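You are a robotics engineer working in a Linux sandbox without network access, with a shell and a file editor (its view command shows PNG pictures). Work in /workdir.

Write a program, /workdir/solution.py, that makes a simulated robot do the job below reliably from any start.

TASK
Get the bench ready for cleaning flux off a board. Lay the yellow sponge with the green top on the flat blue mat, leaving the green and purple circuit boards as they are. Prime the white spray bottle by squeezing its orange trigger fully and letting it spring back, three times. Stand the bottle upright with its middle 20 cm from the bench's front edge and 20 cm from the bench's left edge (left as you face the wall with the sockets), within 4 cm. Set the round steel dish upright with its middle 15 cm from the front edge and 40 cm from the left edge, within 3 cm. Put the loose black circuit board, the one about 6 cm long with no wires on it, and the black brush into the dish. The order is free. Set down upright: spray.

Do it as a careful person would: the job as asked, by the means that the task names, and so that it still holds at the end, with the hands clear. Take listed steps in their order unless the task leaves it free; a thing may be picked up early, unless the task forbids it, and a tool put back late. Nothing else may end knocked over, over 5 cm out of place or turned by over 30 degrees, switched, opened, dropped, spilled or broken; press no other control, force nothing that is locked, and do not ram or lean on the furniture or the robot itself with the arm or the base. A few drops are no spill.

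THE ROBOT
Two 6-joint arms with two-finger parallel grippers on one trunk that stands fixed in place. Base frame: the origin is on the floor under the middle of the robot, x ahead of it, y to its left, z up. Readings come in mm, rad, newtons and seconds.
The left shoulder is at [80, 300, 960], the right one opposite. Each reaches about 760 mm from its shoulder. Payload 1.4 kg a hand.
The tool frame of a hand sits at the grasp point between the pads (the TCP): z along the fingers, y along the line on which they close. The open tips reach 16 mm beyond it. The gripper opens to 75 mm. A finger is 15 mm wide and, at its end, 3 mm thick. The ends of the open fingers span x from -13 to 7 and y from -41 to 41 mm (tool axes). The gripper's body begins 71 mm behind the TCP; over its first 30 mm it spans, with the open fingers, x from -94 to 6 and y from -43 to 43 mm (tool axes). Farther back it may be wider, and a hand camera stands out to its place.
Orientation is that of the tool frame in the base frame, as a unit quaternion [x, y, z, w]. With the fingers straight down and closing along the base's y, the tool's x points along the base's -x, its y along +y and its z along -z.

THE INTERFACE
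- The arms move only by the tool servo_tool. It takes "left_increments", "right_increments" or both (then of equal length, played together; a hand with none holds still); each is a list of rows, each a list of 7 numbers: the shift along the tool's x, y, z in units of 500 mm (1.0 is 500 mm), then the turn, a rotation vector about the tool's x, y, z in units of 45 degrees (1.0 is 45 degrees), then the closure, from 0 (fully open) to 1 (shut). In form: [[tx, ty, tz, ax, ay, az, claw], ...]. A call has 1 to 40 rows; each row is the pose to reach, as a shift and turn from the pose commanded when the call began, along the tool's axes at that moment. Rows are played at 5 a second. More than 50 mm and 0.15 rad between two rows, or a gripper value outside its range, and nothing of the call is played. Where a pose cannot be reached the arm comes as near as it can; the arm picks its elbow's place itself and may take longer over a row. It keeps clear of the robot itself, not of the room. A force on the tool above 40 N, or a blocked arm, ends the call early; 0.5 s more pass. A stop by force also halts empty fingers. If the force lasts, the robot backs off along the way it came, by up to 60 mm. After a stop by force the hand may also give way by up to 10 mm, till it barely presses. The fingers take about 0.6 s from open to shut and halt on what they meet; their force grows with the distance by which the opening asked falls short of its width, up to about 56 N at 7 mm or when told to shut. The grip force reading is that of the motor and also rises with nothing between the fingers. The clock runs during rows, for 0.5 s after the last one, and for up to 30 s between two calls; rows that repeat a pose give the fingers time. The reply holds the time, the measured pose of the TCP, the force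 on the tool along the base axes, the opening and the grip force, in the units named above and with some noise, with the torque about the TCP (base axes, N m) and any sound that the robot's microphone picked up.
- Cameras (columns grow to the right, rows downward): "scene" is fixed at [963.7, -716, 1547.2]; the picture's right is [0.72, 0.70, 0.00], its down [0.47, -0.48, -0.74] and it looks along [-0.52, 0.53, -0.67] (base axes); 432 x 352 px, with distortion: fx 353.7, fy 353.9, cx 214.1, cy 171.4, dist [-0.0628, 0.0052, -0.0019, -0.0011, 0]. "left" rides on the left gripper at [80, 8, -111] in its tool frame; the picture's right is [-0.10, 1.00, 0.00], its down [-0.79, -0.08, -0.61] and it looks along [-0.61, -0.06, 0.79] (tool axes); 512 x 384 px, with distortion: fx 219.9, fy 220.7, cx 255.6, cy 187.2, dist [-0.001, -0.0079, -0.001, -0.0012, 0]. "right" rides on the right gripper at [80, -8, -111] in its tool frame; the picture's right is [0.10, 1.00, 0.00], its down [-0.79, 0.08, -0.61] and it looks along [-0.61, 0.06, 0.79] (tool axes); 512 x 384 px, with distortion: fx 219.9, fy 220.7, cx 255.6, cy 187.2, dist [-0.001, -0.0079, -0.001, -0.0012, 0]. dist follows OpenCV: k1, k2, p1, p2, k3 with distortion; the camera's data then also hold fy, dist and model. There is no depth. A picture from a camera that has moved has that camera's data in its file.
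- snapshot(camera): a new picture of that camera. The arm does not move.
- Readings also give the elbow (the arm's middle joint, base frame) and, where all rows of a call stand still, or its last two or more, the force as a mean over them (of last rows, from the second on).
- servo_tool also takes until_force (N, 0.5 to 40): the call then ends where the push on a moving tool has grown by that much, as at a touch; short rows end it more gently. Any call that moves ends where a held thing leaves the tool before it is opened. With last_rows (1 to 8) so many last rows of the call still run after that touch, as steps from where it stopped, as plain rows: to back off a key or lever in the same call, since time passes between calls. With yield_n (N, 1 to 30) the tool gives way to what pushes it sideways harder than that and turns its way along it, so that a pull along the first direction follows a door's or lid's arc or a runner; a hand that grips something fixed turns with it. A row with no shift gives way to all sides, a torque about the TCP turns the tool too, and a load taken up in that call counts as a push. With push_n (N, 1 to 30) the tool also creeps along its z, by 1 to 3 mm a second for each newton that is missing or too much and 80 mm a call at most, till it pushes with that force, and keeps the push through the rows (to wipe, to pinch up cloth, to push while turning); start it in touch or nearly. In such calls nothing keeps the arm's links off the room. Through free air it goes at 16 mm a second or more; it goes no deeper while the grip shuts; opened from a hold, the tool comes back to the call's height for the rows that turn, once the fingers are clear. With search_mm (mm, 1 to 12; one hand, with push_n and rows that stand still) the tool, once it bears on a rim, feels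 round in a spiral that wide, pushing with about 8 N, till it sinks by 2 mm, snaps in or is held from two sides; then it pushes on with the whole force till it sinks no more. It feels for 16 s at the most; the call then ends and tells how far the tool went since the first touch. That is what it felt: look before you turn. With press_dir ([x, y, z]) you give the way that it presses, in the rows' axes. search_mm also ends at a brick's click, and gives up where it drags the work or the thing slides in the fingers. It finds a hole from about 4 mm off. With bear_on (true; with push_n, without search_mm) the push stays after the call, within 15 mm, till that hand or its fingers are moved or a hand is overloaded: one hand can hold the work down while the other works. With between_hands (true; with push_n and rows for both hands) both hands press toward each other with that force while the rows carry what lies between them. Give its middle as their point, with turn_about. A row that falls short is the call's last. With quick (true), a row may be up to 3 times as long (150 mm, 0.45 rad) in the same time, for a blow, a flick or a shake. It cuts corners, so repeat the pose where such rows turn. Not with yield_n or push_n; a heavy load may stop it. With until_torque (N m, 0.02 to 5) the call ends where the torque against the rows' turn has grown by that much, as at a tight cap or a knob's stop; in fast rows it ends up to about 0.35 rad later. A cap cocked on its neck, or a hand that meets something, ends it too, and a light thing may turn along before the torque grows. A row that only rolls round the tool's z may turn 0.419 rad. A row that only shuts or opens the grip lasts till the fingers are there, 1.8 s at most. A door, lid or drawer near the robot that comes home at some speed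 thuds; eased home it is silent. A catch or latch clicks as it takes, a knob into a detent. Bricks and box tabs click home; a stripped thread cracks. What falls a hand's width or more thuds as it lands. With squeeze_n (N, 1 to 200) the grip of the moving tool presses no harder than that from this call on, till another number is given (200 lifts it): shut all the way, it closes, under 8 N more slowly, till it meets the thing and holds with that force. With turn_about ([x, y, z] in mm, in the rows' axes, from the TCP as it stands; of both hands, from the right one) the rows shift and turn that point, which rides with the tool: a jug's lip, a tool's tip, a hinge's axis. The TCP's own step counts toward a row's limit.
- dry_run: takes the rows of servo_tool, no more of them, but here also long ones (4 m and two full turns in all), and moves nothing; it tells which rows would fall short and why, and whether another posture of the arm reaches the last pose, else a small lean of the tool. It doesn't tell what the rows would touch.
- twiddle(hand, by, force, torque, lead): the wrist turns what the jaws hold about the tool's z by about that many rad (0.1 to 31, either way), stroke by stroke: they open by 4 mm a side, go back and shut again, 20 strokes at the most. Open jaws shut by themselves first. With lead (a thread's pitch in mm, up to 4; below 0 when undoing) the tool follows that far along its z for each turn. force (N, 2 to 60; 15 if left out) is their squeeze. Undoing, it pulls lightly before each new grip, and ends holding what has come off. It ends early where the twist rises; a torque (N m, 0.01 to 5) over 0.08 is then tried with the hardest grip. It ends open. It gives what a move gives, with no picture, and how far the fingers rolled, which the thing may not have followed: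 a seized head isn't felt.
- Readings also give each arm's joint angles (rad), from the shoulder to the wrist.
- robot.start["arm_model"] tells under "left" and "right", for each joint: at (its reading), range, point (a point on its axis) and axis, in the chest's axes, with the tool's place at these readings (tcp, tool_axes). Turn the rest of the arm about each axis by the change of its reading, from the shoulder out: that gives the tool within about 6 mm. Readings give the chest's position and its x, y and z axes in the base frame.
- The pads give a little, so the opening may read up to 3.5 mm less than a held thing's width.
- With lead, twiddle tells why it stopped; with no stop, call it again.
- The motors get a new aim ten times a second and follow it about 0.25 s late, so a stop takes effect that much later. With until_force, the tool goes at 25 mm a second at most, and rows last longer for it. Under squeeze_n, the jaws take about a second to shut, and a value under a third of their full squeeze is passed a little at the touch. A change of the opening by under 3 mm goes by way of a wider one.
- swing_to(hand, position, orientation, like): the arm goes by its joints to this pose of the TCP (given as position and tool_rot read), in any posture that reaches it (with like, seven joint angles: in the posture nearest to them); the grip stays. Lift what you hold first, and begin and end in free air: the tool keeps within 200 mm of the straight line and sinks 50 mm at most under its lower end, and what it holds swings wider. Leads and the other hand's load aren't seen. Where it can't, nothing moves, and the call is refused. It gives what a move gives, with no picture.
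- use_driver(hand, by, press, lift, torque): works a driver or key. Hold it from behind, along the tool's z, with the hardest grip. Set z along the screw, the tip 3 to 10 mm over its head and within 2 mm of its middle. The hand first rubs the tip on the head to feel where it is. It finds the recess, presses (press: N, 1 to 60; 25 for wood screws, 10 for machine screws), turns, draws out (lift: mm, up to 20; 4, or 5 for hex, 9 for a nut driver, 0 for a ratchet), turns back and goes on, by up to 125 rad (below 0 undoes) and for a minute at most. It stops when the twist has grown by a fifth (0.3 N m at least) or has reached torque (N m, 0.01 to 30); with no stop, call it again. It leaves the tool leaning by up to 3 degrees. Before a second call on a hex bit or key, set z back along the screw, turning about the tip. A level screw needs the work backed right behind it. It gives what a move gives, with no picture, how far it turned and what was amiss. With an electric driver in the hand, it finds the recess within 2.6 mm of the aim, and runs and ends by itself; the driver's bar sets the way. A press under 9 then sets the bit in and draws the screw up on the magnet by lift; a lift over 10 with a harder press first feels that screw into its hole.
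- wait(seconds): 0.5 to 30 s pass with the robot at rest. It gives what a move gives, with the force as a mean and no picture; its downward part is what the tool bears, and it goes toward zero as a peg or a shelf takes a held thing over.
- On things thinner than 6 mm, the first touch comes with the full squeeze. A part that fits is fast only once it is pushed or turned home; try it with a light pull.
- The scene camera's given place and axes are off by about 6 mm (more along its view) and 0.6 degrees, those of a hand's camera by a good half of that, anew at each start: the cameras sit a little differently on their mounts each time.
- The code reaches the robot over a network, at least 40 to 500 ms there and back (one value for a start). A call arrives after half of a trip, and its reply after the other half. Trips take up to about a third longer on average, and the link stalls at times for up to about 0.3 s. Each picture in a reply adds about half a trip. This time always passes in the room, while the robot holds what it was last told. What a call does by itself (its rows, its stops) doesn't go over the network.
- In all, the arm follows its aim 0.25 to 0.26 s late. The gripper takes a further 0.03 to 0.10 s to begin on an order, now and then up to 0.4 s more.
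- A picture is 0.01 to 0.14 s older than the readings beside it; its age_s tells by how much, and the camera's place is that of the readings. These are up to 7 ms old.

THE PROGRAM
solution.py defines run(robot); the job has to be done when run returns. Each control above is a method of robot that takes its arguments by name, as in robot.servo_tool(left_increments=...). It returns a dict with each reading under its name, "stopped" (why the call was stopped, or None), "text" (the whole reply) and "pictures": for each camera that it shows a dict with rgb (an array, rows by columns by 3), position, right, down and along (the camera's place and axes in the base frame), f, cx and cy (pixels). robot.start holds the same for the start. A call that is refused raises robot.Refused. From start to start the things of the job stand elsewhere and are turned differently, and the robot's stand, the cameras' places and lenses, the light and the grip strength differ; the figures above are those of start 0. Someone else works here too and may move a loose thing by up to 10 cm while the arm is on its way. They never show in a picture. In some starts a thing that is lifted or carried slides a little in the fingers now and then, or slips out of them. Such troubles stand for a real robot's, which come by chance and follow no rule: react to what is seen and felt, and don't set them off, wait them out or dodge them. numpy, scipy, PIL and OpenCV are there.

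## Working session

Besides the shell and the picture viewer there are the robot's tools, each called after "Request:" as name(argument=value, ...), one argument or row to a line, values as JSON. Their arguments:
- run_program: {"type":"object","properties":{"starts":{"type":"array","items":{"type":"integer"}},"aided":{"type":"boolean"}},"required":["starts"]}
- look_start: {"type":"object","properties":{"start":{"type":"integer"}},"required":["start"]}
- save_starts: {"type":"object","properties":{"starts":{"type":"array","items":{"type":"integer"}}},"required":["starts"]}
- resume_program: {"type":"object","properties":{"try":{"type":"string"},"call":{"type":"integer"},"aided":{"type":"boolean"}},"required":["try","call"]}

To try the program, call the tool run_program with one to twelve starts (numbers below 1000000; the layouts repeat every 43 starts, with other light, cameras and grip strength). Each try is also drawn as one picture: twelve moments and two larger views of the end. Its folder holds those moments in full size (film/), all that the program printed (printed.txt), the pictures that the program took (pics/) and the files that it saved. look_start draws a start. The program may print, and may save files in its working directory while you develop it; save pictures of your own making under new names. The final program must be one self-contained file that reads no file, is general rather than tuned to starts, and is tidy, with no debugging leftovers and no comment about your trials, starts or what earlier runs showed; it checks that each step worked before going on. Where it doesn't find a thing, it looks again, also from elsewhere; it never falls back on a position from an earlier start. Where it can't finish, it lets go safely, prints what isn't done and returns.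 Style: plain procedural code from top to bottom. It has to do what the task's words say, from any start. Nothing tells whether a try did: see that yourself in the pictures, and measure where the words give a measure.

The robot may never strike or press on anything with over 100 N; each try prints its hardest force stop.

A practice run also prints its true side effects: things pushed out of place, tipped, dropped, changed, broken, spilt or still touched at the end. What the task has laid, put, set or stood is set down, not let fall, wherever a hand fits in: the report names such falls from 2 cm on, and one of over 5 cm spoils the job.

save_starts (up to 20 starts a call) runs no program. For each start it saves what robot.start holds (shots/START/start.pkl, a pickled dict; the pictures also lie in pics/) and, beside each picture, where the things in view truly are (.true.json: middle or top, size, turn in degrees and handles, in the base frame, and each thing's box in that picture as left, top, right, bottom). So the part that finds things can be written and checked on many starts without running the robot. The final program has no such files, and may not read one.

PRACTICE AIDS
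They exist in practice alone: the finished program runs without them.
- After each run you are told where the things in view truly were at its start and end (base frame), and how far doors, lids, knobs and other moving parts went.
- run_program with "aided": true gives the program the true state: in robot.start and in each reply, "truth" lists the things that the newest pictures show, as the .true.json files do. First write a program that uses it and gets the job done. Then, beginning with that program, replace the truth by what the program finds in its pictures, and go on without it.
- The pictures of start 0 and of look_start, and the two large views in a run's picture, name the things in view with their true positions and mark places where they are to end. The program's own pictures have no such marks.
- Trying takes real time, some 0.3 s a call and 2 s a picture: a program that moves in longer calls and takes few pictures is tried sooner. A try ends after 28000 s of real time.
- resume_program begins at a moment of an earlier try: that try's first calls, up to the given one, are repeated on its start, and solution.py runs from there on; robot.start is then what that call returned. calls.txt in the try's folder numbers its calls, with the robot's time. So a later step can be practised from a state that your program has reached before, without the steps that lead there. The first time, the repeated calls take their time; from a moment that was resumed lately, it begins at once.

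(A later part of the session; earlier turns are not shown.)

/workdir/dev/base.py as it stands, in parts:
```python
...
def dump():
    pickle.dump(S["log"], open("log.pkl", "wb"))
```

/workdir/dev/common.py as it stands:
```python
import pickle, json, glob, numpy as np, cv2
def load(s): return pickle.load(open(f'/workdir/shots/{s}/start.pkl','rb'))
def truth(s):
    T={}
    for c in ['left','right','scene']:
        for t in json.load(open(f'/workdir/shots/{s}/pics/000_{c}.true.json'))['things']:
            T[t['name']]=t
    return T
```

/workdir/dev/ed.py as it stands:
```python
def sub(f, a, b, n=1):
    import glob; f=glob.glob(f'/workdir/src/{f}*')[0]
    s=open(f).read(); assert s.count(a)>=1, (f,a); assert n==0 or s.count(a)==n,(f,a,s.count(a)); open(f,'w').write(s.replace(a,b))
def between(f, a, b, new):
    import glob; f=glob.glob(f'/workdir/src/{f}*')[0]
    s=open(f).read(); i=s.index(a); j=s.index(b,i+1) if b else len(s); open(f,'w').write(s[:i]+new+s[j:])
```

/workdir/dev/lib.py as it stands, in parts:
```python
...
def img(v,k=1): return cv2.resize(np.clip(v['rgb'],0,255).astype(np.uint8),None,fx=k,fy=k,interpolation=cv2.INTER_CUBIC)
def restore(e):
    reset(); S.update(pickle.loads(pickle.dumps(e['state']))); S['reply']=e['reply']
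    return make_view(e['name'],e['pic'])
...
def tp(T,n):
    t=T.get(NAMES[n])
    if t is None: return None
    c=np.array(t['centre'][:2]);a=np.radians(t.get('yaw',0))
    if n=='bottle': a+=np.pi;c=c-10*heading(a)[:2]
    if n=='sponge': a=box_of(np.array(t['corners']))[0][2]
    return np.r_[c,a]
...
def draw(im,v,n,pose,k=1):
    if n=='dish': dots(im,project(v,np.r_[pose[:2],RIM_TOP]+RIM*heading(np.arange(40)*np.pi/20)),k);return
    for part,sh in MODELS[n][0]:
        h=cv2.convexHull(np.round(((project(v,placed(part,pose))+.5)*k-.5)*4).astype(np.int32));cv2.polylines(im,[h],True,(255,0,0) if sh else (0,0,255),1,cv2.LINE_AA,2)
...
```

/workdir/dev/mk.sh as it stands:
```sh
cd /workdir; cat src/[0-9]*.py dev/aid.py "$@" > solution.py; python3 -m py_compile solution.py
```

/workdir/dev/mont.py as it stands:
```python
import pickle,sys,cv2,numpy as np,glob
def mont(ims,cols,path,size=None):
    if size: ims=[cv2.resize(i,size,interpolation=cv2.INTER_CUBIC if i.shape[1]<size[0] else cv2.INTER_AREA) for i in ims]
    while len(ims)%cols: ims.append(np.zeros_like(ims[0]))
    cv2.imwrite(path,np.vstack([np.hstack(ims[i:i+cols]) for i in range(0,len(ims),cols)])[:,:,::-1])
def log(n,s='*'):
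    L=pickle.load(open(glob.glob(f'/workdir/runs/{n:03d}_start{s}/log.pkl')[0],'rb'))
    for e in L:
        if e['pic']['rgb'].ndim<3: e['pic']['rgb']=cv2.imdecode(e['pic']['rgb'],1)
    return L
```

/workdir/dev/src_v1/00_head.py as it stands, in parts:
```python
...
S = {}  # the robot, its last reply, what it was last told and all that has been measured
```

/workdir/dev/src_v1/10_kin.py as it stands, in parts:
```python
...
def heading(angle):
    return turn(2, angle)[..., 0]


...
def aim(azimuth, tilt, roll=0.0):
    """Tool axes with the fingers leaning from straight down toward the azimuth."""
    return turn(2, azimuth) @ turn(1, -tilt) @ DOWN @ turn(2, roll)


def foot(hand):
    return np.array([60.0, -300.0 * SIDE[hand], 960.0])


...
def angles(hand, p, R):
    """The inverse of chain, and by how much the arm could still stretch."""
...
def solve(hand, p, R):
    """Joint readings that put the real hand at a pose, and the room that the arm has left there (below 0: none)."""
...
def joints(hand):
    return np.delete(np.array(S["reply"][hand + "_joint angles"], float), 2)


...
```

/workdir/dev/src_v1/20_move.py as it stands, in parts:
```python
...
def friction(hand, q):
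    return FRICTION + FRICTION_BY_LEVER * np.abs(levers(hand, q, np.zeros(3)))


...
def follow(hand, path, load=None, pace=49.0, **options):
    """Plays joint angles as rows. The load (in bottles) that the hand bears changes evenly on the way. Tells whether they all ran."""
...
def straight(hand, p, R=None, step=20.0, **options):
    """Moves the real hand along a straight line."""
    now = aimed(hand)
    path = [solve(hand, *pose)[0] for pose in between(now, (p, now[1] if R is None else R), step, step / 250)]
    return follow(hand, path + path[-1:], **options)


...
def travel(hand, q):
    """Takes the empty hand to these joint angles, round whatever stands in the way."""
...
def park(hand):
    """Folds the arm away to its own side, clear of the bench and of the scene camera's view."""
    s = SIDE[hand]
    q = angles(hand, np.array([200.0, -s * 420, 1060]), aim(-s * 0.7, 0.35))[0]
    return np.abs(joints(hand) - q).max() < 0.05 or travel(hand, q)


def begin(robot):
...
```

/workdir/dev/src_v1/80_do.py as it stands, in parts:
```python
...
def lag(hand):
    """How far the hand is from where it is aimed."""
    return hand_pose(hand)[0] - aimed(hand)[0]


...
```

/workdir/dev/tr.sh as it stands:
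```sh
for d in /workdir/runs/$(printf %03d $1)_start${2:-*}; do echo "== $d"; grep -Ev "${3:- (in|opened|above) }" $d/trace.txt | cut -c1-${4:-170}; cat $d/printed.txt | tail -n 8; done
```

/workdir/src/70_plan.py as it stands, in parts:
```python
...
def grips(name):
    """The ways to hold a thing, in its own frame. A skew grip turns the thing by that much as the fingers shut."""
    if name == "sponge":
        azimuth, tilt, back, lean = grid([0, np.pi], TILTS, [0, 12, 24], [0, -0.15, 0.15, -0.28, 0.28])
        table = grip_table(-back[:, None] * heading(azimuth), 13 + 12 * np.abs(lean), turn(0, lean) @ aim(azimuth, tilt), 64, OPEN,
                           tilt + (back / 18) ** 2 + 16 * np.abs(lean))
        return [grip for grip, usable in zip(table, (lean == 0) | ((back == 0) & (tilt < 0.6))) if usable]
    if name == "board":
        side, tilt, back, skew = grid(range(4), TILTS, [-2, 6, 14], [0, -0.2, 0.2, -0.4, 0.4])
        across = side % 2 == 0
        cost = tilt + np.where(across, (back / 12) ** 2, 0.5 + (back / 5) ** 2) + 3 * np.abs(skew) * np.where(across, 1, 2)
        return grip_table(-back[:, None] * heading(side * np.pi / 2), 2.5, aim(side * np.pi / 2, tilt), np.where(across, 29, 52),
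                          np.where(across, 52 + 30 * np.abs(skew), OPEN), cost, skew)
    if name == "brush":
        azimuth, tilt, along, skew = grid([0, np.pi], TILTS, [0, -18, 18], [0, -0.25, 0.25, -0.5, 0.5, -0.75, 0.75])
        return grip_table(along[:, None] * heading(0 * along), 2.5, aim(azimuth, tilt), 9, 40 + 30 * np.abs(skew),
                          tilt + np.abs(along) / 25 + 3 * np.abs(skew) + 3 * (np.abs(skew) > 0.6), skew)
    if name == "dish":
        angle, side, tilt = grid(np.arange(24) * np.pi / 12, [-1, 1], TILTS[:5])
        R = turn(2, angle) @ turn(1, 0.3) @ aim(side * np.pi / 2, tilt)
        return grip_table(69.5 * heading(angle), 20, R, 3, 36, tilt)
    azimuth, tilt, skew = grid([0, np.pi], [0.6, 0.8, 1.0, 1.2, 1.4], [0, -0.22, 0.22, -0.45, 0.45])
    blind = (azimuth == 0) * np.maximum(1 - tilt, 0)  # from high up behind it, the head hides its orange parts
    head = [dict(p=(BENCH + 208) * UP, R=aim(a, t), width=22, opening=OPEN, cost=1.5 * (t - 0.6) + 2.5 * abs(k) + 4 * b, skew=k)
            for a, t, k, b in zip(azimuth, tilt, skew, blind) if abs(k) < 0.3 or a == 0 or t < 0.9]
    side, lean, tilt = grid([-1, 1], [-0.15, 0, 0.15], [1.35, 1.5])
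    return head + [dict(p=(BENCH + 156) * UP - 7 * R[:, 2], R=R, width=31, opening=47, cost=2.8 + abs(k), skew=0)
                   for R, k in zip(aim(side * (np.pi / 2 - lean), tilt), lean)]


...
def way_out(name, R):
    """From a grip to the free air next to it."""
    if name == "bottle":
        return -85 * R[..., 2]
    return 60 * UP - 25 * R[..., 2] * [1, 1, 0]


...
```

View /workdir/runs/032_start30/film.png

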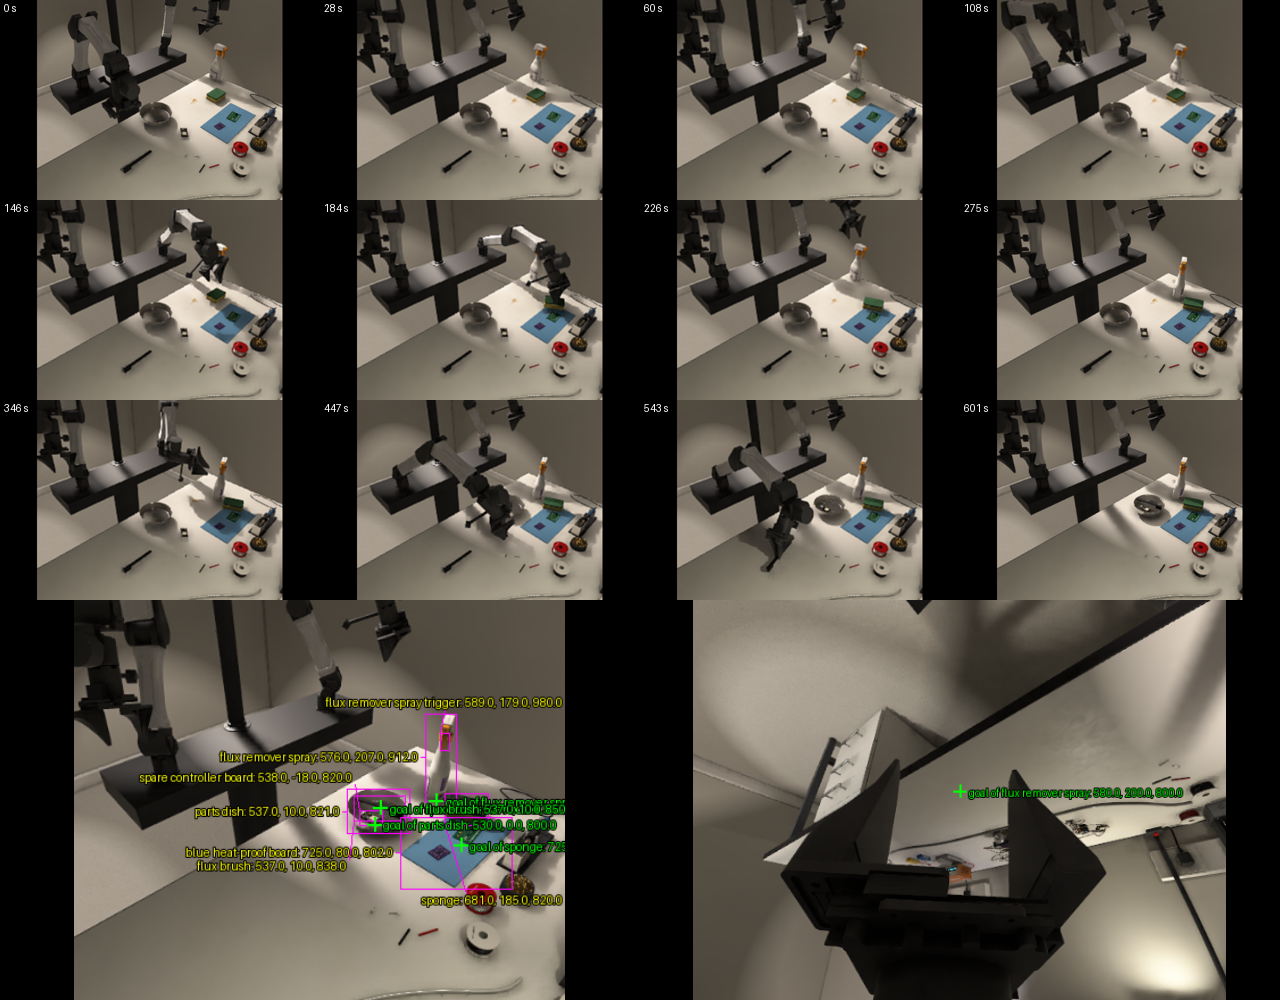

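```bash
cd /workdir; sh dev/tr.sh 32 40 'xxxx' 190 | awk '$1>=385'; cat dev/k13.txt
```

```text
== /workdir/runs/032_start40
390 check bottle [-3.  4.] z912 t0 | dish [-4.  4.] z821 t0 | board [-0.  4.] z806 t0 | brush [-6.  3.] z805 t7 | sponge [0. 4.] z820 tNone
390 move board right [635.9 -42.9   1.4] [457.7  85.3   0.7] 2.06 0.80 29 58.00
402 hover board [-1.2  3.5  0.1]
412 blocked [ 1.6  0.8 14.8]
422 check bottle [-2.  5.] z912 t0 | dish [-4.  4.] z821 t0 | board [-1.  8.] z806 t0 | brush [-5.  3.] z805 t7 | sponge [0. 4.] z820 tNone
422 move board right [634.6 -39.4   1.4] [448.5  72.1   1.2] 3.01 0.70 52 58.00
434 hover board [-4.4 -3.3  0. ]
441 hover board [-0.  -1.8  0.1]
452 grip True 0.20 32.90 [-1.2  0.4 -1.4]
466 check bottle [-2.  5.] z912 t0 | dish [-4.  4.] z821 t0 | board [-1.  3.] z806 t0 | brush [-6.  3.] z805 t7 | sponge [0. 4.] z820 tNone
466 confirm board
476 move board right [667.4 -45.6   2.3] [467.   90.7   3.5] 2.63 0.80 52 58.00
482 hover board [-0.8 -1.6  0. ]
487 hover board [-3.1 -2.2 -0.1]
499 grip True 51.10 28.10 [-0.9  0.6 -1.1]
501   lifted [-0.8  0.8 -2.5] [ 5.   1.2 -2.3]
504   seg [-0.  -0.9 -4.1] 51.10 [605. -14. 834.] board [614.  -9. 823.] y-30.0 t0
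506   seg [-0.3  0.1  0.4] 51.10 [550.  27. 877.] dish [482.  58. 821.] y-162.0 t0 board [556.  32. 866.] y-10.0 t0
509   seg [0.3 1.6 1. ] 51.10 [496.  68. 855.] dish [482.  58. 821.] y-162.0 t0 board [498.  73. 845.] y10.0 t0
511   seg [ 0.2  0.2 -0.3] 51.10 [468.  87. 876.] dish [482.  58. 821.] y-162.0 t0 board [467.  91. 866.] y19.0 t0
511 carried True 51.10 [ 0.2  0.2 -0.3]
511 dish [2.2 2.7 0. ]
515 above [-1.9 -0.2 -4.9] [ 7.8  3.9 -1. ]
520 settled [-1.8  0.2 -2.8] [ 7.   2.7 -0.9]
522 down [0.  1.4 2.2] [5.5 3.3 0.9]
524 opened [-0.5  1.8  2. ] [6.1 3.1 1.5]
535 check bottle [-2.  5.] z912 t0 | dish [-2.  6.] z821 t0 | board unseen | board [-1. -0.] z820 t0 | brush [-5.  3.] z805 t7 | sponge [0. 4.] z820 tNone
548 in dish board 0.90246063
548 move brush right [ 402.9 -304.2    5.8] [477.6  60.9   0.2] 0.49 0.40 9 58.00
560 hover brush [ 2.4 -1.6  0. ]
566 hover brush [-0.4 -1.4 -0. ]
577 grip True 9.10 36.30 [-1.1 -0.2 -0.6]
578   lifted [ 0.4 -0.2 -1.4] [ 0.   0.6 -1.5]
581   seg [-1.2 -0.8 -0.7] 9.10 [ 422. -202.  839.] brush [ 428. -207.  825.] y-15.0 t6
584   seg [-0.9 -0.8 -0.7] 9.10 [443. -98. 839.] brush [ 449. -102.  825.] y-6.0 t7
586   seg [-0.8  0.6 -1.6] 9.10 [464.   9. 876.] dish [482.  58. 821.] y-162.0 t0 brush [471.   3. 863.] y5.0 t7
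588   seg [ 0.8  0.3 -0.6] 9.10 [476.  61. 877.] dish [482.  58. 821.] y-162.0 t0 board [470.  95. 820.] y19.0 t0 brush [483.  55. 863.] y10.0 t7
588 carried True 9.10 [ 0.8  0.3 -0.6]
588 dish [0.7 3.9 0. ]
592 above [-0.6 -0.6 -2.3] [ 7.5  5.9 -0.6]
596 settled [-0.8 -1.2 -1.3] [-10.8 -11.   -2.5]
598 down [0.2 0.5 4.2] [5.8 5.1 4.9]
599 opened [-0.7 -0.3 -1.1] [1.7 1.3 1.4]
611 check bottle [-2.  4.] z912 t0 | dish [-4.  7.] z821 t0 | board unseen | board [2. 6.] z820 t0 | brush unseen | brush [-5.  5.] z838 t7 | sponge [0. 4.] z820 tNone
622 in dish brush 0.9077614
622 in dish board 0.90150404
630 final 3
All done.
```

```bash
cd /workdir; awk '$1>=398 && $1<=456' runs/032_start40/joints.txt | cut -c1-230; awk '$1>=172 && $1<=190' runs/032_start30/joints.txt | cut -c1-230; cd dev; cat > k14.py <<'E'
from lib import *
L=log(32,40);ims=[]
for i,e in enumerate(L):
    if 395<e['reply']['t']<500 and e['name']!='scene':
        v=restore(e);im=img(v);T={t['name']:t for t in e['truth']}
        print(i,e['tag'],e['reply']['t'],S['things']['board'],tp(T,'board'))
        draw(im,v,'board',S['things']['board']);cv2.putText(im,f"{i} {e['tag']}",(5,20),0,0.6,(255,255,0));ims.append(im)
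ims+=[ims[0]*0]*(6-len(ims))
cv2.imwrite('a.png',np.vstack([np.hstack(ims[:3]),np.hstack(ims[3:6])])[...,::-1])
E
python3 k14.py
```

```text
401.8 r n25 [286,1091,684,737,985,-704] [995,1513,-1142,-651,-582,-696] [998,1522,-1145,-665,-577,-692] [0,3,4,-9,5,2] [1000,1000,-1000,-1000,-1000,-1000] [0,0,0,0,0,0] [1.0,-0.3,-2.7]
406.7 r n4 [295,1198,564,781,956,-759] [10,108,-120,43,-29,-55] [5,107,-131,56,-32,-59] [-4,3,-7,3,2,-2] [1000,1000,-1000,1000,-1000,-1000] [0,0,0,0,0,0] [1.6,-2.6,0.3]
408.4 r n2 [295,1198,564,781,956,-759] [0,0,0,0,0,0] [6,-5,-4,5,-2,2] [2,-2,-11,8,0,0] [1000,-1000,1000,-1000,-1000,1000] [3,-1,3,-1,-1,1] [0.1,1.1,4.2]
410.2 r n2 [295,1198,564,781,956,-759] [0,0,0,0,0,0] [-2,19,37,-30,-1,5] [0,17,26,-22,-1,5] [-1000,1000,1000,-1000,-1000,1000] [3,0,11,-8,-1,1] [-2.8,-0.9,-16.9]
412.3 r n2 [295,1198,564,781,956,-759] [0,0,0,0,0,0] [0,-28,-56,46,-2,-7] [0,-11,-30,24,-3,-2] [-1000,-1000,-1000,1000,-1000,-1000] [3,-7,0,1,-1,-1] [1.6,0.8,14.8]
414.0 r n4 [285,1173,517,859,951,-770] [-11,-25,-46,79,-5,-11] [-7,-23,-45,69,-2,-10] [3,-9,-28,15,0,-1] [-1000,-1000,-1000,1000,-1000,-1000] [3,-7,0,1,-1,-1] [1.7,2.6,13.5]
415.1 r n1 [285,1173,517,859,951,-770] [0,0,0,0,0,0] [0,0,0,0,0,0] [3,-9,-28,15,0,-1] [-1000,-1000,-1000,1000,-1000,-1000] [3,-7,0,1,-1,-1] [1.7,2.6,13.5]
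422.1 r n25 [-709,-422,1826,1388,1568,-9] [-994,-1595,1308,529,617,761] [-986,-1607,1338,521,618,771] [11,-9,8,0,1,9] [-1000,-1000,1000,1000,1000,1000] [0,0,0,0,0,0] [-0.1,2.9,-0.8]
433.6 r n26 [489,1004,822,624,1841,334] [1198,1426,-1004,-765,274,343] [1188,1426,-986,-781,274,337] [1,-9,26,-17,2,3] [1000,1000,-1000,-1000,1000,1000] [0,0,0,0,0,0] [-1.6,-0.2,-2.4]
439.1 r n4 [479,1011,906,526,1822,308] [-9,7,84,-98,-19,-26] [-10,23,60,-85,-23,-28] [1,7,2,-4,-2,1] [-1000,1000,1000,-1000,-1000,-1000] [0,0,0,0,0,0] [-0.8,0.5,-4.7]
441.1 r n2 [479,1011,906,526,1822,308] [0,0,0,0,0,0] [0,-7,-7,9,4,-4] [1,0,-5,5,2,-3] [-1000,-1000,-1000,1000,1000,-1000] [0,-3,-1,2,1,0] [-0.0,0.1,1.0]
446.0 r n1 [479,1011,906,526,1822,308] [0,0,0,0,0,0] [0,0,0,0,0,0] [1,0,-5,5,2,-3] [-1000,-1000,-1000,1000,1000,-1000] [0,-3,-1,2,1,0] [-0.0,0.1,1.0]
448.4 r n7 [455,1070,942,406,1736,196] [-24,59,36,-120,-87,-113] [-23,57,45,-126,-86,-111] [2,-2,4,-1,2,-2] [-1000,1000,1000,-1000,-1000,-1000] [0,-3,-1,2,1,0] [-1.0,0.5,-0.2]
452.3 r n2 [455,1070,942,406,1736,196] [0,0,0,0,0,0] [0,2,0,0,0,1] [2,0,4,-1,2,-1] [-1000,1000,1000,-1000,-1000,-1000] [0,-3,-1,2,1,0] [-1.2,0.4,-1.4]
455.0 r n3 [455,1070,942,406,1736,196] [0,0,0,0,0,0] [2,-2,0,2,0,0] [4,-2,4,1,2,-1] [-1000,1000,1000,-1000,-1000,-1000] [0,-3,-1,2,1,0] [-1.9,1.5,-0.5]
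173.1 l n9 [208,1050,829,700,1851,891] [-63,122,-206,-96,-215,-460] [-62,122,-191,-103,-211,-461] [1,-1,11,-7,4,-3] [-1000,1000,-1000,448,-1000,-1000] [-3,-3,3,-5,-1,-4] [-0.9,0.5,-2.2]
175.1 l n5 [178,1226,459,851,1723,687] [-31,175,-371,151,-128,-204] [-33,174,-362,147,-132,-199] [-2,-3,19,-11,0,2] [-1000,1000,-1000,1000,-1000,-1000] [-3,-3,3,-5,-1,-4] [-0.8,1.1,-4.0]
176.5 l n2 [178,1226,459,851,1723,687] [0,0,0,0,0,0] [4,14,-3,0,0,-5] [2,11,16,-11,0,-3] [1000,1000,-1000,1000,-1000,-1000] [-2,-1,-11,3,-1,-6] [-2.3,-1.0,-11.5]
178.7 l n2 [178,1226,459,851,1723,687] [0,0,0,0,0,0] [-4,-19,-49,34,-4,0] [-2,-8,-33,23,-4,-3] [-1000,-1000,-1000,1000,-1000,1000] [-3,-5,-23,11,-1,-5] [1.6,0.1,13.9]
180.9 l n2 [178,1226,459,851,1723,687] [0,0,0,0,0,0] [0,0,-2,0,0,0] [-2,-8,-35,23,-4,-3] [-1000,-1000,-947,953,-1000,1000] [-3,-5,-23,11,-1,-5] [1.9,0.0,14.6]
182.4 l n3 [178,1209,556,770,1723,687] [0,-17,97,-80,0,0] [0,-7,112,-87,0,0] [-2,2,-20,17,-4,-3] [-938,-1000,1000,-1000,-980,1000] [-3,-5,-23,11,-1,-5] [0.3,0.4,4.1]
183.8 l n2 [178,1209,556,770,1723,687] [0,0,0,0,0,0] [2,-12,23,-19,5,0] [0,-10,3,-2,1,-3] [1000,-1000,1000,-1000,1000,1000] [-2,-7,-8,-1,1,-3] [0.9,-0.2,5.1]
185.6 l n2 [178,1209,556,770,1723,687] [0,0,0,0,0,0] [0,7,-6,3,0,5] [0,-3,-3,1,1,2] [1000,1000,-1000,1000,1000,1000] [-2,-3,-9,0,1,-1] [0.8,-0.3,2.7]
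187.2 l n2 [178,1209,556,770,1723,687] [0,0,0,0,0,0] [0,16,-17,18,0,-1] [0,13,-20,19,1,1] [1000,1000,1000,1000,1000,-1000] [-2,-1,-8,0,1,-2] [-1.4,0.1,-2.8]
188.9 l n4 [178,1207,607,721,1723,687] [0,-2,51,-49,0,0] [0,-12,70,-77,0,-6] [0,3,-1,-9,1,-5] [1000,801,1000,-1000,1000,-979] [-2,-1,-8,0,1,-2] [1.7,-0.2,-0.5]
48 hover 0.6 board 401.8 [635.87 -42.94   1.36] [636.   -47.    -1.73]
50 hover 0.6 board 433.6 [634.63 -39.41   1.42] [636.   -47.    -1.73]
51 hover 0 board 441.1 [630.25 -42.74   1.44] [636.   -47.    -1.73]
53 search 475.8 [669.08 -45.82   2.27] [670.   -49.    -0.86]
54 hover 0.6 board 481.7 [667.41 -45.62   2.34] [670.   -49.    -0.86]
55 hover 0 board 486.8 [666.59 -47.23   2.37] [670.   -49.    -0.86]
```

View /workdir/dev/a.png

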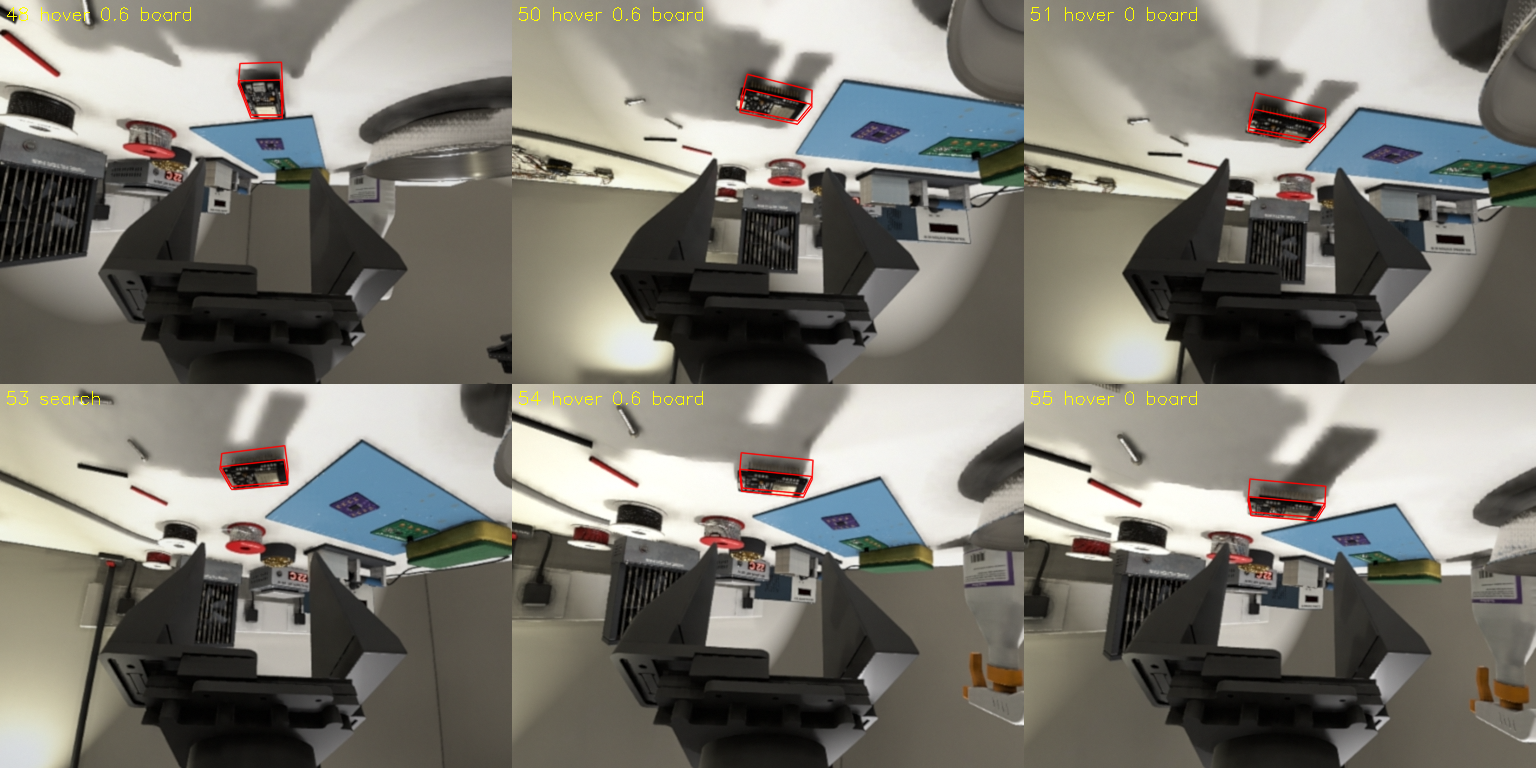

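```bash
cd /workdir/dev; cat k13.txt; cat > k15.py <<'E'
from lib import *
rows=[]
for f in sorted(glob.glob('/workdir/runs/0[23]*/joints.txt')):
    n=int(f.split('/')[-2][:3])
    if n<22: continue
    prev={}
    for l in open(f):
        p=l.split();h=p[1];a=[np.array(eval(x),float) for x in p[3:]]
        if len(a)<7: continue
        if h in prev and p[2]=='n2' and not a[1].any() and ((a[5]!=prev[h][5]).any() or (a[4]!=prev[h][4]).any()):
            b=prev[h];q=a[0]/1e3;hand='left' if h=='l' else 'right'
            dcmd=(a[4]-b[4])/1e3*friction(hand,q)*1e3+a[5]-b[5]
            rows.append((f.split('/')[-2],float(p[0]),a[0][2],np.linalg.norm(b[6]),np.linalg.norm(a[6]),b[6][2],a[6][2],dcmd,a[2],b[3],a[3],b[4],a[4]))
        prev[h]=a
pickle.dump(rows,open('k15.pkl','wb'))
q2=np.array([r[2] for r in rows]);b=np.array([r[3] for r in rows]);a=np.array([r[4] for r in rows])
for lo,hi in ((0,500),(500,600),(600,700),(700,800),(800,1000),(1000,1400),(1400,3000)):
    m=(q2>=lo)&(q2<hi)
    if m.any(): print(lo,hi,m.sum(),'before',np.percentile(b[m],[50,90]).round(1),'after',np.percentile(a[m],[50,90,100]).round(1),'worse',(a[m]>b[m]+1).mean().round(2))
for r in rows:
    if r[2]<700 and r[4]>4: print(r[0],r[1],r[2],r[5],r[6],'cmd',r[7][1:4].round(),'moved',r[8][1:4],'err',r[9][1:4],r[10][1:4],r[11][1:4]/1e3,r[12][1:4]/1e3)
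E
python3 k15.py
```

```text
0 500 5 before [ 5.  13.1] after [11.8 14.4 14.7] worse 0.4
500 600 17 before [ 3.8 15.5] after [ 3.1 15.8 22.8] worse 0.29
600 700 32 before [4.7 8.4] after [ 2.6  8.4 14.7] worse 0.12
700 800 71 before [3.2 6.1] after [2.2 5.2 7.9] worse 0.1
800 1000 247 before [3.  5.8] after [ 2.1  4.8 19.8] worse 0.15
1000 1400 316 before [2.6 4.8] after [1.9 3.4 7.2] worse 0.09
1400 3000 510 before [2.3 3.9] after [1.6 2.8 6.1] worse 0.05
023_start131 205.9 619.0 -6.1 5.2 cmd [  5. -28.  19.] moved [  9. -59.  33.] err [ -7.  37. -25.] [  2. -22.   8.] [ 1. -1.  1.] [ 1. -1.  1.]
023_start269 280.2 676.0 -6.6 -11.1 cmd [-17.  16.  -9.] moved [ -9.  30. -14.] err [ 23. -22.  12.] [14.  8. -2.] [-1.  1. -1.] [-1.  1. -1.]
023_start269 282.5 676.0 -11.1 -4.9 cmd [-10. -17.  15.] moved [-29.  33. -12.] err [14.  8. -2.] [-15.  41. -14.] [-1.  1. -1.] [-1. -1.  1.]
023_start269 284.4 676.0 -4.9 14.6 cmd [ 38. -30.  11.] moved [  3. -64.  29.] err [-15.  41. -14.] [-12. -23.  15.] [-1. -1.  1.] [ 1. -1.  1.]
026_start57 201.8 678.0 -0.9 8.4 cmd [ 37. -21.   0.] moved [  6. -33.   3.] err [-11.  20.   0.] [ -5. -13.   3.] [-1.  1.  1.] [ 1. -1.  1.]
027_start50 133.3 695.0 -8.0 -5.2 cmd [-45.  31. -16.] moved [-12.  15.  -7.] err [ 33. -42.  22.] [ 21. -27.  15.] [ 0.89  1.   -1.  ] [-1.  1. -1.]
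031_start40 483.0 527.0 2.9 -13.7 cmd [ 4. -1.  5.] moved [16. 21.  0.] err [-5.  2. -7.] [11. 23. -7.] [ 1. -1.  1.] [ 1. -1.  1.]
031_start40 485.1 527.0 -13.7 22.2 cmd [-36. -17.   6.] moved [-14. -93.  47.] err [11. 23. -7.] [ -3. -70.  40.] [ 1. -1.  1.] [-1. -1.  1.]
031_start40 487.4 527.0 22.2 -8.6 cmd [ 32.  42. -27.] moved [ 14.  77. -49.] err [ -3. -70.  40.] [11.  7. -9.] [-1. -1.  1.] [ 1.  1. -1.]
032_start30 176.5 459.0 -4.0 -11.5 cmd [  2. -14.   8.] moved [14. -3.  0.] err [ -3.  19. -11.] [ 11.  16. -11.] [ 1. -1.  1.] [ 1. -1.  1.]
032_start30 178.7 459.0 -11.5 13.9 cmd [-35. -12.   8.] moved [-19. -49.  34.] err [ 11.  16. -11.] [ -8. -33.  23.] [ 1. -1.  1.] [-1. -1.  1.]
032_start30 180.9 459.0 13.9 14.6 cmd [ 0.  0. -0.] moved [ 0. -2.  0.] err [ -8. -33.  23.] [ -8. -35.  23.] [-1. -1.  1.] [-1.   -0.95  0.95]
032_start30 183.8 556.0 4.1 5.1 cmd [ -2.  15. -12.] moved [-12.  23. -19.] err [  2. -20.  17.] [-10.   3.  -2.] [-1.  1. -1.] [-1.  1. -1.]
032_start40 408.4 564.0 0.3 4.2 cmd [-32.  17. -12.] moved [-5. -4.  5.] err [ 3. -7.  3.] [ -2. -11.   8.] [ 1. -1.  1.] [-1.  1. -1.]
032_start40 410.2 564.0 4.2 -16.9 cmd [32.  8. -7.] moved [ 19.  37. -30.] err [ -2. -11.   8.] [ 17.  26. -22.] [-1.  1. -1.] [ 1.  1. -1.]
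032_start40 412.3 564.0 -16.9 14.8 cmd [-38. -25.  20.] moved [-28. -56.  46.] err [ 17.  26. -22.] [-11. -30.  24.] [ 1.  1. -1.] [-1. -1.  1.]
032_start40 516.8 697.0 -4.9 9.6 cmd [ -4. -19.  13.] moved [ -9. -36.  23.] err [ 2. 13. -8.] [ -7. -23.  15.] [-0.78  1.   -1.  ] [-1. -1.  1.]
032_start40 518.7 697.0 9.6 -7.6 cmd [ 31.  23. -16.] moved [23. 19. -7.] err [ -7. -23.  15.] [16. -4.  8.] [-1. -1.  1.] [ 1.  1. -1.]
032_start73 157.0 581.0 -2.4 3.3 cmd [-9.  1. -4.] moved [-12.   9. -16.] err [ 4. -2.  5.] [ -8.   7. -11.] [-0.62  1.   -1.  ] [-1.  1. -1.]
```

```bash
cd /workdir/dev; cat mkexp.py | head -30; cat k13.txt; cat > exp_settle.py <<'E'

def settle_v(hand, mode, tries=3):
    state = S[hand]; seq = [lag(hand)]
    for _ in range(tries):
        off = state["aim"] - joints(hand)
        if mode >= 1:
            off = off - off[2] * np.array([0, -0.5, 1, -0.5, 0, 0])
        off *= (np.abs(off) > (0.0015 if mode < 1 else 0.003))
        state["trim"] = np.clip(state["trim"] + np.where(off * state["lead"] < 0, 0.4, 0.75) * off, -0.07, 0.07)
        if mode == 2:
            state["lead"] = np.clip(state["lead"] + np.sign(off), -1, 1)
        else:
            state["lead"] = np.where(off != 0, np.sign(off), state["lead"])
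        follow(hand, [state["aim"]] * (2 if mode < 3 else 5), pace=6.0 if mode < 3 else 3.0)
        seq.append(lag(hand))
    return seq

def run(robot):
    begin(robot)
    S["seen"].add("bottle")
    park("left")
    rng = np.random.default_rng(1)
    hand = "right"
    for k in range(10):
        tilt, az, aside, room = rng.uniform(0.55, 0.87), rng.uniform(-0.2, 0.1), rng.uniform(-0.5, 0.5), rng.uniform(3, 13)
        R = aim(az + aside, tilt)
        r = np.arange(400, 800, 0.5)
        P = np.r_[foot(hand)[:2], 900] + r[:, None] * heading(az)
        p = P[np.abs(angles(hand, P, np.array([R] * len(P)))[1] - room).argmin()]
        for mode in range(4):
            q = solve(hand, p + way_out("board", R) * 0.4 - 15 * heading(az), R)[0]
            travel(hand, q + [0, -0.2, 0.2, 0, 0, 0]); travel(hand, q)
            straight(hand, p, R, 12)
            seq = settle_v(hand, mode)
            print(k, mode, S[hand]["aim"][2].round(2), [round(float(x[2]), 1) for x in seq], [round(float(np.linalg.norm(x)), 1) for x in seq])
E
cd /workdir; sh dev/mk.sh dev/exp_settle.py
```

```text
# python3 mkexp.py RUN START INDEX body.py : solution.py that goes on from a logged look
import sys,pickle,base64,os
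from mont import log
e=log(int(sys.argv[1]),int(sys.argv[2]))[int(sys.argv[3])]
blob=base64.b64encode(pickle.dumps(e['state'])).decode()
open('/workdir/dev/exp.py','w').write(f'''
import base64
def B():
    t=[t for t in S["reply"].get("truth") or [] if t["name"]==NAMES["bottle"]]
    return t and (t[0]["centre"],t[0]["yaw"],t[0]["tilt"])
def run(robot):
    S.clear(); S.update({{"robot":robot,"reply":robot.start,"seen close":set(),"doubt":set(),"empty":[],"calibrated":True,"misses":[],"detours":{{}},"urgent":None,"eye":np.array([963.7,-716,1547.])}})
    S.update(pickle.loads(base64.b64decode("{blob}")))
    try:
        body()
    finally:
        pickle.dump(LOG, open("log.pkl", "wb"))
'''+open(sys.argv[4]).read())
os.system('sh /workdir/dev/mk.sh dev/exp.py')
```

Request:
run_program(
  starts=[40],
  aided=true,
)

```text
start 40: the program ran to its end; ended at 437 s after 241 calls; force stops 0; side effects: none; picture: runs/033_start40/film.png
truly, at the start (base frame, mm): sponge middle [370.0, 205.0, 816.0]; blue heat-proof board middle [675.0, 130.0, 802.0], turned -90.0 degrees; flux remover spray middle [525.0, 297.0, 912.0], turned -119.0 degrees; flux remover spray trigger middle [540.0, 324.0, 980.0], turned to -0.0 degrees (shut 0.0, open 20.0); bench left corner top [500.0, 220.0, 800.0], turned -90.0 degrees; parts dish middle [430.0, -136.0, 821.0], turned -167.0 degrees; spare controller board middle [636.0, -47.0, 806.0], turned -99.0 degrees; flux brush middle [408.0, -307.0, 805.0], turned -25.0 degrees; black shrink sleeve middle [745.0, -170.0, 802.0], turned 10.0 degrees; red shrink sleeve middle [770.0, -130.0, 802.0], turned -25.0 degrees
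truly, at the end (base frame, mm): sponge middle [370.0, 205.0, 816.0]; blue heat-proof board middle [675.0, 130.0, 802.0], turned -90.0 degrees; flux remover spray middle [525.0, 297.0, 912.0], turned -119.0 degrees; flux remover spray trigger middle [540.0, 324.0, 980.0], turned to -0.0 degrees (shut 0.0, open 20.0); bench left corner top [500.0, 220.0, 800.0], turned -90.0 degrees; parts dish middle [430.0, -136.0, 821.0], turned -167.0 degrees; spare controller board middle [636.0, -47.0, 806.0], turned -99.0 degrees; flux brush middle [408.0, -307.0, 805.0], turned -25.0 degrees; M3 screw middle [665.0, -164.0, 803.0], turned -160.0 degrees; black shrink sleeve middle [745.0, -170.0, 802.0], turned 10.0 degrees; M3 screw middle [699.0, -141.0, 803.0], turned -50.0 degrees; motor driver board middle [836.0, -423.0, 804.0], turned -12.0 degrees; black encoder data wire middle [867.0, -383.0, 822.0]; yellow encoder data wire middle [868.0, -384.0, 823.0]; red shrink sleeve middle [770.0, -130.0, 802.0], turned -25.0 degrees; brown logic power wire middle [837.0, -483.0, 802.0]
truly, parts that move: flux remover spray trigger turns from 0 (shut) to 20 (open) degrees: -0 at the start, -0 to -0 on the way, -0 at the end
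0 0 0.68 [-0.8, -0.1, -3.1, 2.4] [0.9, 1.1, 3.2, 2.5]
0 1 0.68 [0.0, -3.6, 2.1, 2.6] [0.7, 3.7, 2.2, 3.7]
0 2 0.68 [-0.4, 0.0, -3.0, 4.8] [1.1, 1.4, 3.1, 4.8]
0 3 0.68 [1.6, 0.4, 0.4, 0.4] [1.6, 0.5, 0.5, 0.5]
1 0 0.58 [-7.1, 4.1, -1.2, 2.7] [7.4, 5.2, 3.3, 2.8]
1 1 0.58 [-4.2, 5.5, -0.5, -6.7] [4.4, 5.6, 1.2, 6.9]
1 2 0.58 [1.3, 1.3, -2.0, -3.6] [1.6, 1.4, 2.4, 3.6]
1 3 0.58 [-3.2, 2.7, 2.4, -0.1] [3.7, 2.8, 3.9, 0.7]
2 0 0.6 [-5.7, 3.0, -6.5, 8.6] [6.0, 3.4, 6.6, 8.7]
2 1 0.6 [-3.0, 6.2, -2.4, 11.6] [4.1, 6.3, 2.7, 11.6]
2 2 0.6 [-2.0, 8.8, -6.8, 1.1] [2.2, 8.9, 6.8, 1.9]
2 3 0.6 [0.4, -0.7, -5.3, 7.8] [1.2, 1.2, 5.9, 7.9]
3 0 0.59 [-1.0, -0.2, 1.3, 2.0] [1.8, 1.6, 1.5, 2.2]
3 1 0.59 [-1.0, -3.7, 2.1, 2.6] [1.5, 3.8, 2.4, 3.7]
3 2 0.59 [-0.3, 0.8, 1.6, 1.6] [1.0, 1.5, 1.9, 1.9]
3 3 0.59 [-2.2, 9.3, -7.0, 2.4] [2.7, 9.3, 7.1, 3.1]
4 0 0.53 [-6.2, -3.6, 10.3, -5.6] [6.3, 3.8, 10.5, 5.8]
4 1 0.53 [0.2, -0.1, -0.1, -0.1] [2.2, 2.0, 2.0, 2.0]
4 2 0.53 [-3.1, 10.3, -9.1, -7.5] [4.1, 10.4, 9.3, 7.7]
4 3 0.53 [-2.6, 14.3, -3.0, 6.4] [3.4, 14.4, 3.4, 6.6]
5 0 0.69 [-0.1, -5.7, 5.8, -4.1] [2.1, 6.0, 6.7, 5.3]
5 1 0.69 [0.1, 0.6, -2.0, -1.2] [0.3, 0.7, 2.4, 1.3]
5 2 0.69 [-0.7, -1.0, -5.5, -6.2] [0.8, 1.5, 5.6, 6.9]
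5 3 0.69 [-0.0, -0.2, -0.2, -0.2] [0.3, 0.8, 0.8, 0.8]
6 0 0.54 [-1.4, -4.3, 1.7, -0.8] [2.3, 4.6, 2.3, 1.0]
6 1 0.54 [-5.9, 4.9, 4.8, -10.4] [6.5, 5.1, 5.6, 10.6]
6 2 0.54 [-7.1, -2.7, 8.6, 1.7] [7.5, 3.5, 8.7, 1.7]
6 3 0.54 [-9.3, 15.0, -7.1, 1.2] [10.1, 15.3, 7.3, 2.4]
7 0 0.5 [-3.0, -11.9, 5.3, 2.2] [4.3, 12.1, 5.7, 2.6]
7 1 0.5 [-6.3, 1.9, 2.8, -1.9] [7.1, 2.9, 3.6, 3.1]
7 2 0.5 [-3.0, -4.9, 7.4, -2.2] [4.0, 5.3, 7.5, 2.7]
7 3 0.5 [-2.0, 0.5, 3.8, 0.1] [2.4, 1.5, 4.1, 1.8]
8 0 0.68 [-0.2, -0.3, -3.2, -1.5] [1.3, 1.0, 3.3, 1.6]
8 1 0.68 [0.5, 1.7, 0.3, -0.2] [0.9, 1.8, 1.1, 1.1]
8 2 0.68 [-0.5, -1.7, -1.7, -1.7] [0.6, 1.8, 1.8, 1.8]
8 3 0.68 [-0.4, -2.8, -3.0, 2.3] [0.8, 3.5, 3.2, 3.0]
9 0 0.49 [-3.3, 1.2, 7.5, 3.1] [5.4, 2.0, 7.8, 3.2]
9 1 0.49 [-2.1, -9.1, 11.9, -0.4] [3.6, 9.3, 12.0, 1.2]
9 2 0.49 [-6.0, -3.1, 8.6, 9.8] [6.8, 3.2, 8.6, 10.0]
9 3 0.49 [-4.2, 4.0, -7.5, 3.6] [5.5, 4.8, 7.9, 4.2]
```

```bash
cd /workdir/dev; python3 - <<'E'
from ed import *
sub('20','''    state = S[hand]
    for _ in range(tries):
        (p, R), (wanted_p, wanted_R)''','''    state = S[hand]
    if state["aim"][2] < 0.72:  # with the elbow nearly straight, fine corrections overshoot
        within, tries = max(within, 4.5), tries + 2
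    for _ in range(tries):
        (p, R), (wanted_p, wanted_R)''')
E
for f in ../runs/0[23]*/trace.txt; do awk -v f=${f#../runs/} '/ move board/{m=$0} / grip /{if(m!=""){n=split(m,a," "); if (a[n-1]==52) print substr(f,1,14), "cost",a[n-3],"tilt",a[n-2],"w",a[n-1], $3,$4,$6,$7,$8,$9; else c++}; m=""} / move [^b]/{m=""}' $f; done;  grep -h ' grip ' ../runs/0[23]*/trace.txt | awk '$4<1.5' | wc -l; grep -c ' grip ' ../runs/0[23]*/trace.txt | awk -F: '{s+=$2} END{print s}'; cat k13.txt; ps aux | grep k13 | head -3
```

```text
021_start22/tr cost 3.68 tilt 0.87 w 52 True 51.00 [-1.1 -0.7 -2.1] 
021_start26/tr cost 1.17 tilt 0.40 w 52 True 50.90 [-1.1 2.4 -2. ]
021_start3/tra cost 1.22 tilt 0.40 w 52 True 50.90 [-0.3 -0.1 -1.6] 
021_start4/tra cost 5.11 tilt 0.87 w 52 True 50.90 [ 2. -0. 5.2]
021_start6/tra cost 1.40 tilt 0.55 w 52 True 51.00 [ 1.3 1. -0.6]
021_start68/tr cost 1.38 tilt 0.40 w 52 True 50.60 [ 0.2 -2.3 -1.6]
021_start9/tra cost 1.22 tilt 0.40 w 52 True 51.00 [ 0.6 0.5 -2.5]
022_start14/tr cost 1.39 tilt 0.40 w 52 True 51.00 [-1.1 0.2 -2.4] 
022_start17/tr cost 1.84 tilt 0.70 w 52 True 51.10 [2.9 0.1 2.6] 
022_start18/tr cost 1.71 tilt 0.70 w 52 True 51.00 [ 1.5 0.1 -1.
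022_start19/tr cost 1.94 tilt 0.55 w 52 True 51.20 [ 0.4 -1.1 -1.3]
022_start20/tr cost 1.22 tilt 0.40 w 52 True 51.20 [-0.5 0.2 -2.2] 
022_start25/tr cost 1.37 tilt 0.40 w 52 True 51.40 [-2.5 0.1 -4.2] 
023_start100/t cost 1.39 tilt 0.40 w 52 True 51.10 [ 1.2 0.2 -1.6]
023_start111/t cost 1.38 tilt 0.40 w 52 True 51.00 [ 0.9 0.5 -0.7]
023_start235/t cost 1.22 tilt 0.40 w 52 True 51.20 [-1.5 -1.1 -1.6] 
023_start283/t cost 1.38 tilt 0.40 w 52 True 50.90 [-1.3 -0.8 2.1] 
023_start310/t cost 1.23 tilt 0.40 w 52 True 50.90 [0.9 0.1 1.5] 
023_start327/t cost 1.17 tilt 0.40 w 52 True 51.10 [ 0.4 -0.4 -1.9]
027_start1035/ cost 1.22 tilt 0.40 w 52 True 50.90 [-0. 0.7 -0.6] 
027_start1038/ cost 1.40 tilt 0.55 w 52 True 51.00 [ 1.3 -0.1 -0.3]
027_start1049/ cost 1.84 tilt 0.70 w 52 True 50.90 [0.7 1.4 0.7] 
031_start30/tr cost 1.98 tilt 0.70 w 52 True 51.20 [-1.4 -0.6 -3.4] 
031_start40/tr cost 3.01 tilt 0.70 w 52 True 50.90 [ 0.8 -0.1 -2.3]
032_start30/tr cost 1.97 tilt 0.70 w 52 True 51.00 [1.8 1.2 2.3] 
032_start40/tr cost 3.01 tilt 0.70 w 52 True 0.20 [-1.2 0.4 -1.4] 
032_start40/tr cost 2.63 tilt 0.80 w 52 True 51.10 [-0.9 0.6 -1.1] 
032_start73/tr cost 1.96 tilt 0.70 w 52 True 51.30 [-0.5 1.3 1.3] 
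2
304
```

```bash
cd /workdir/dev; python3 - <<'E'
from ed import *
sub('70','3 * np.abs(skew) * np.where(across, 1, 2)','np.abs(skew) * np.where(across, 3, 11)')
E
for i in $(seq 56); do grep -q done k13.txt && break; sleep 10; done; cat k13.txt
```

```text
done 2472
```

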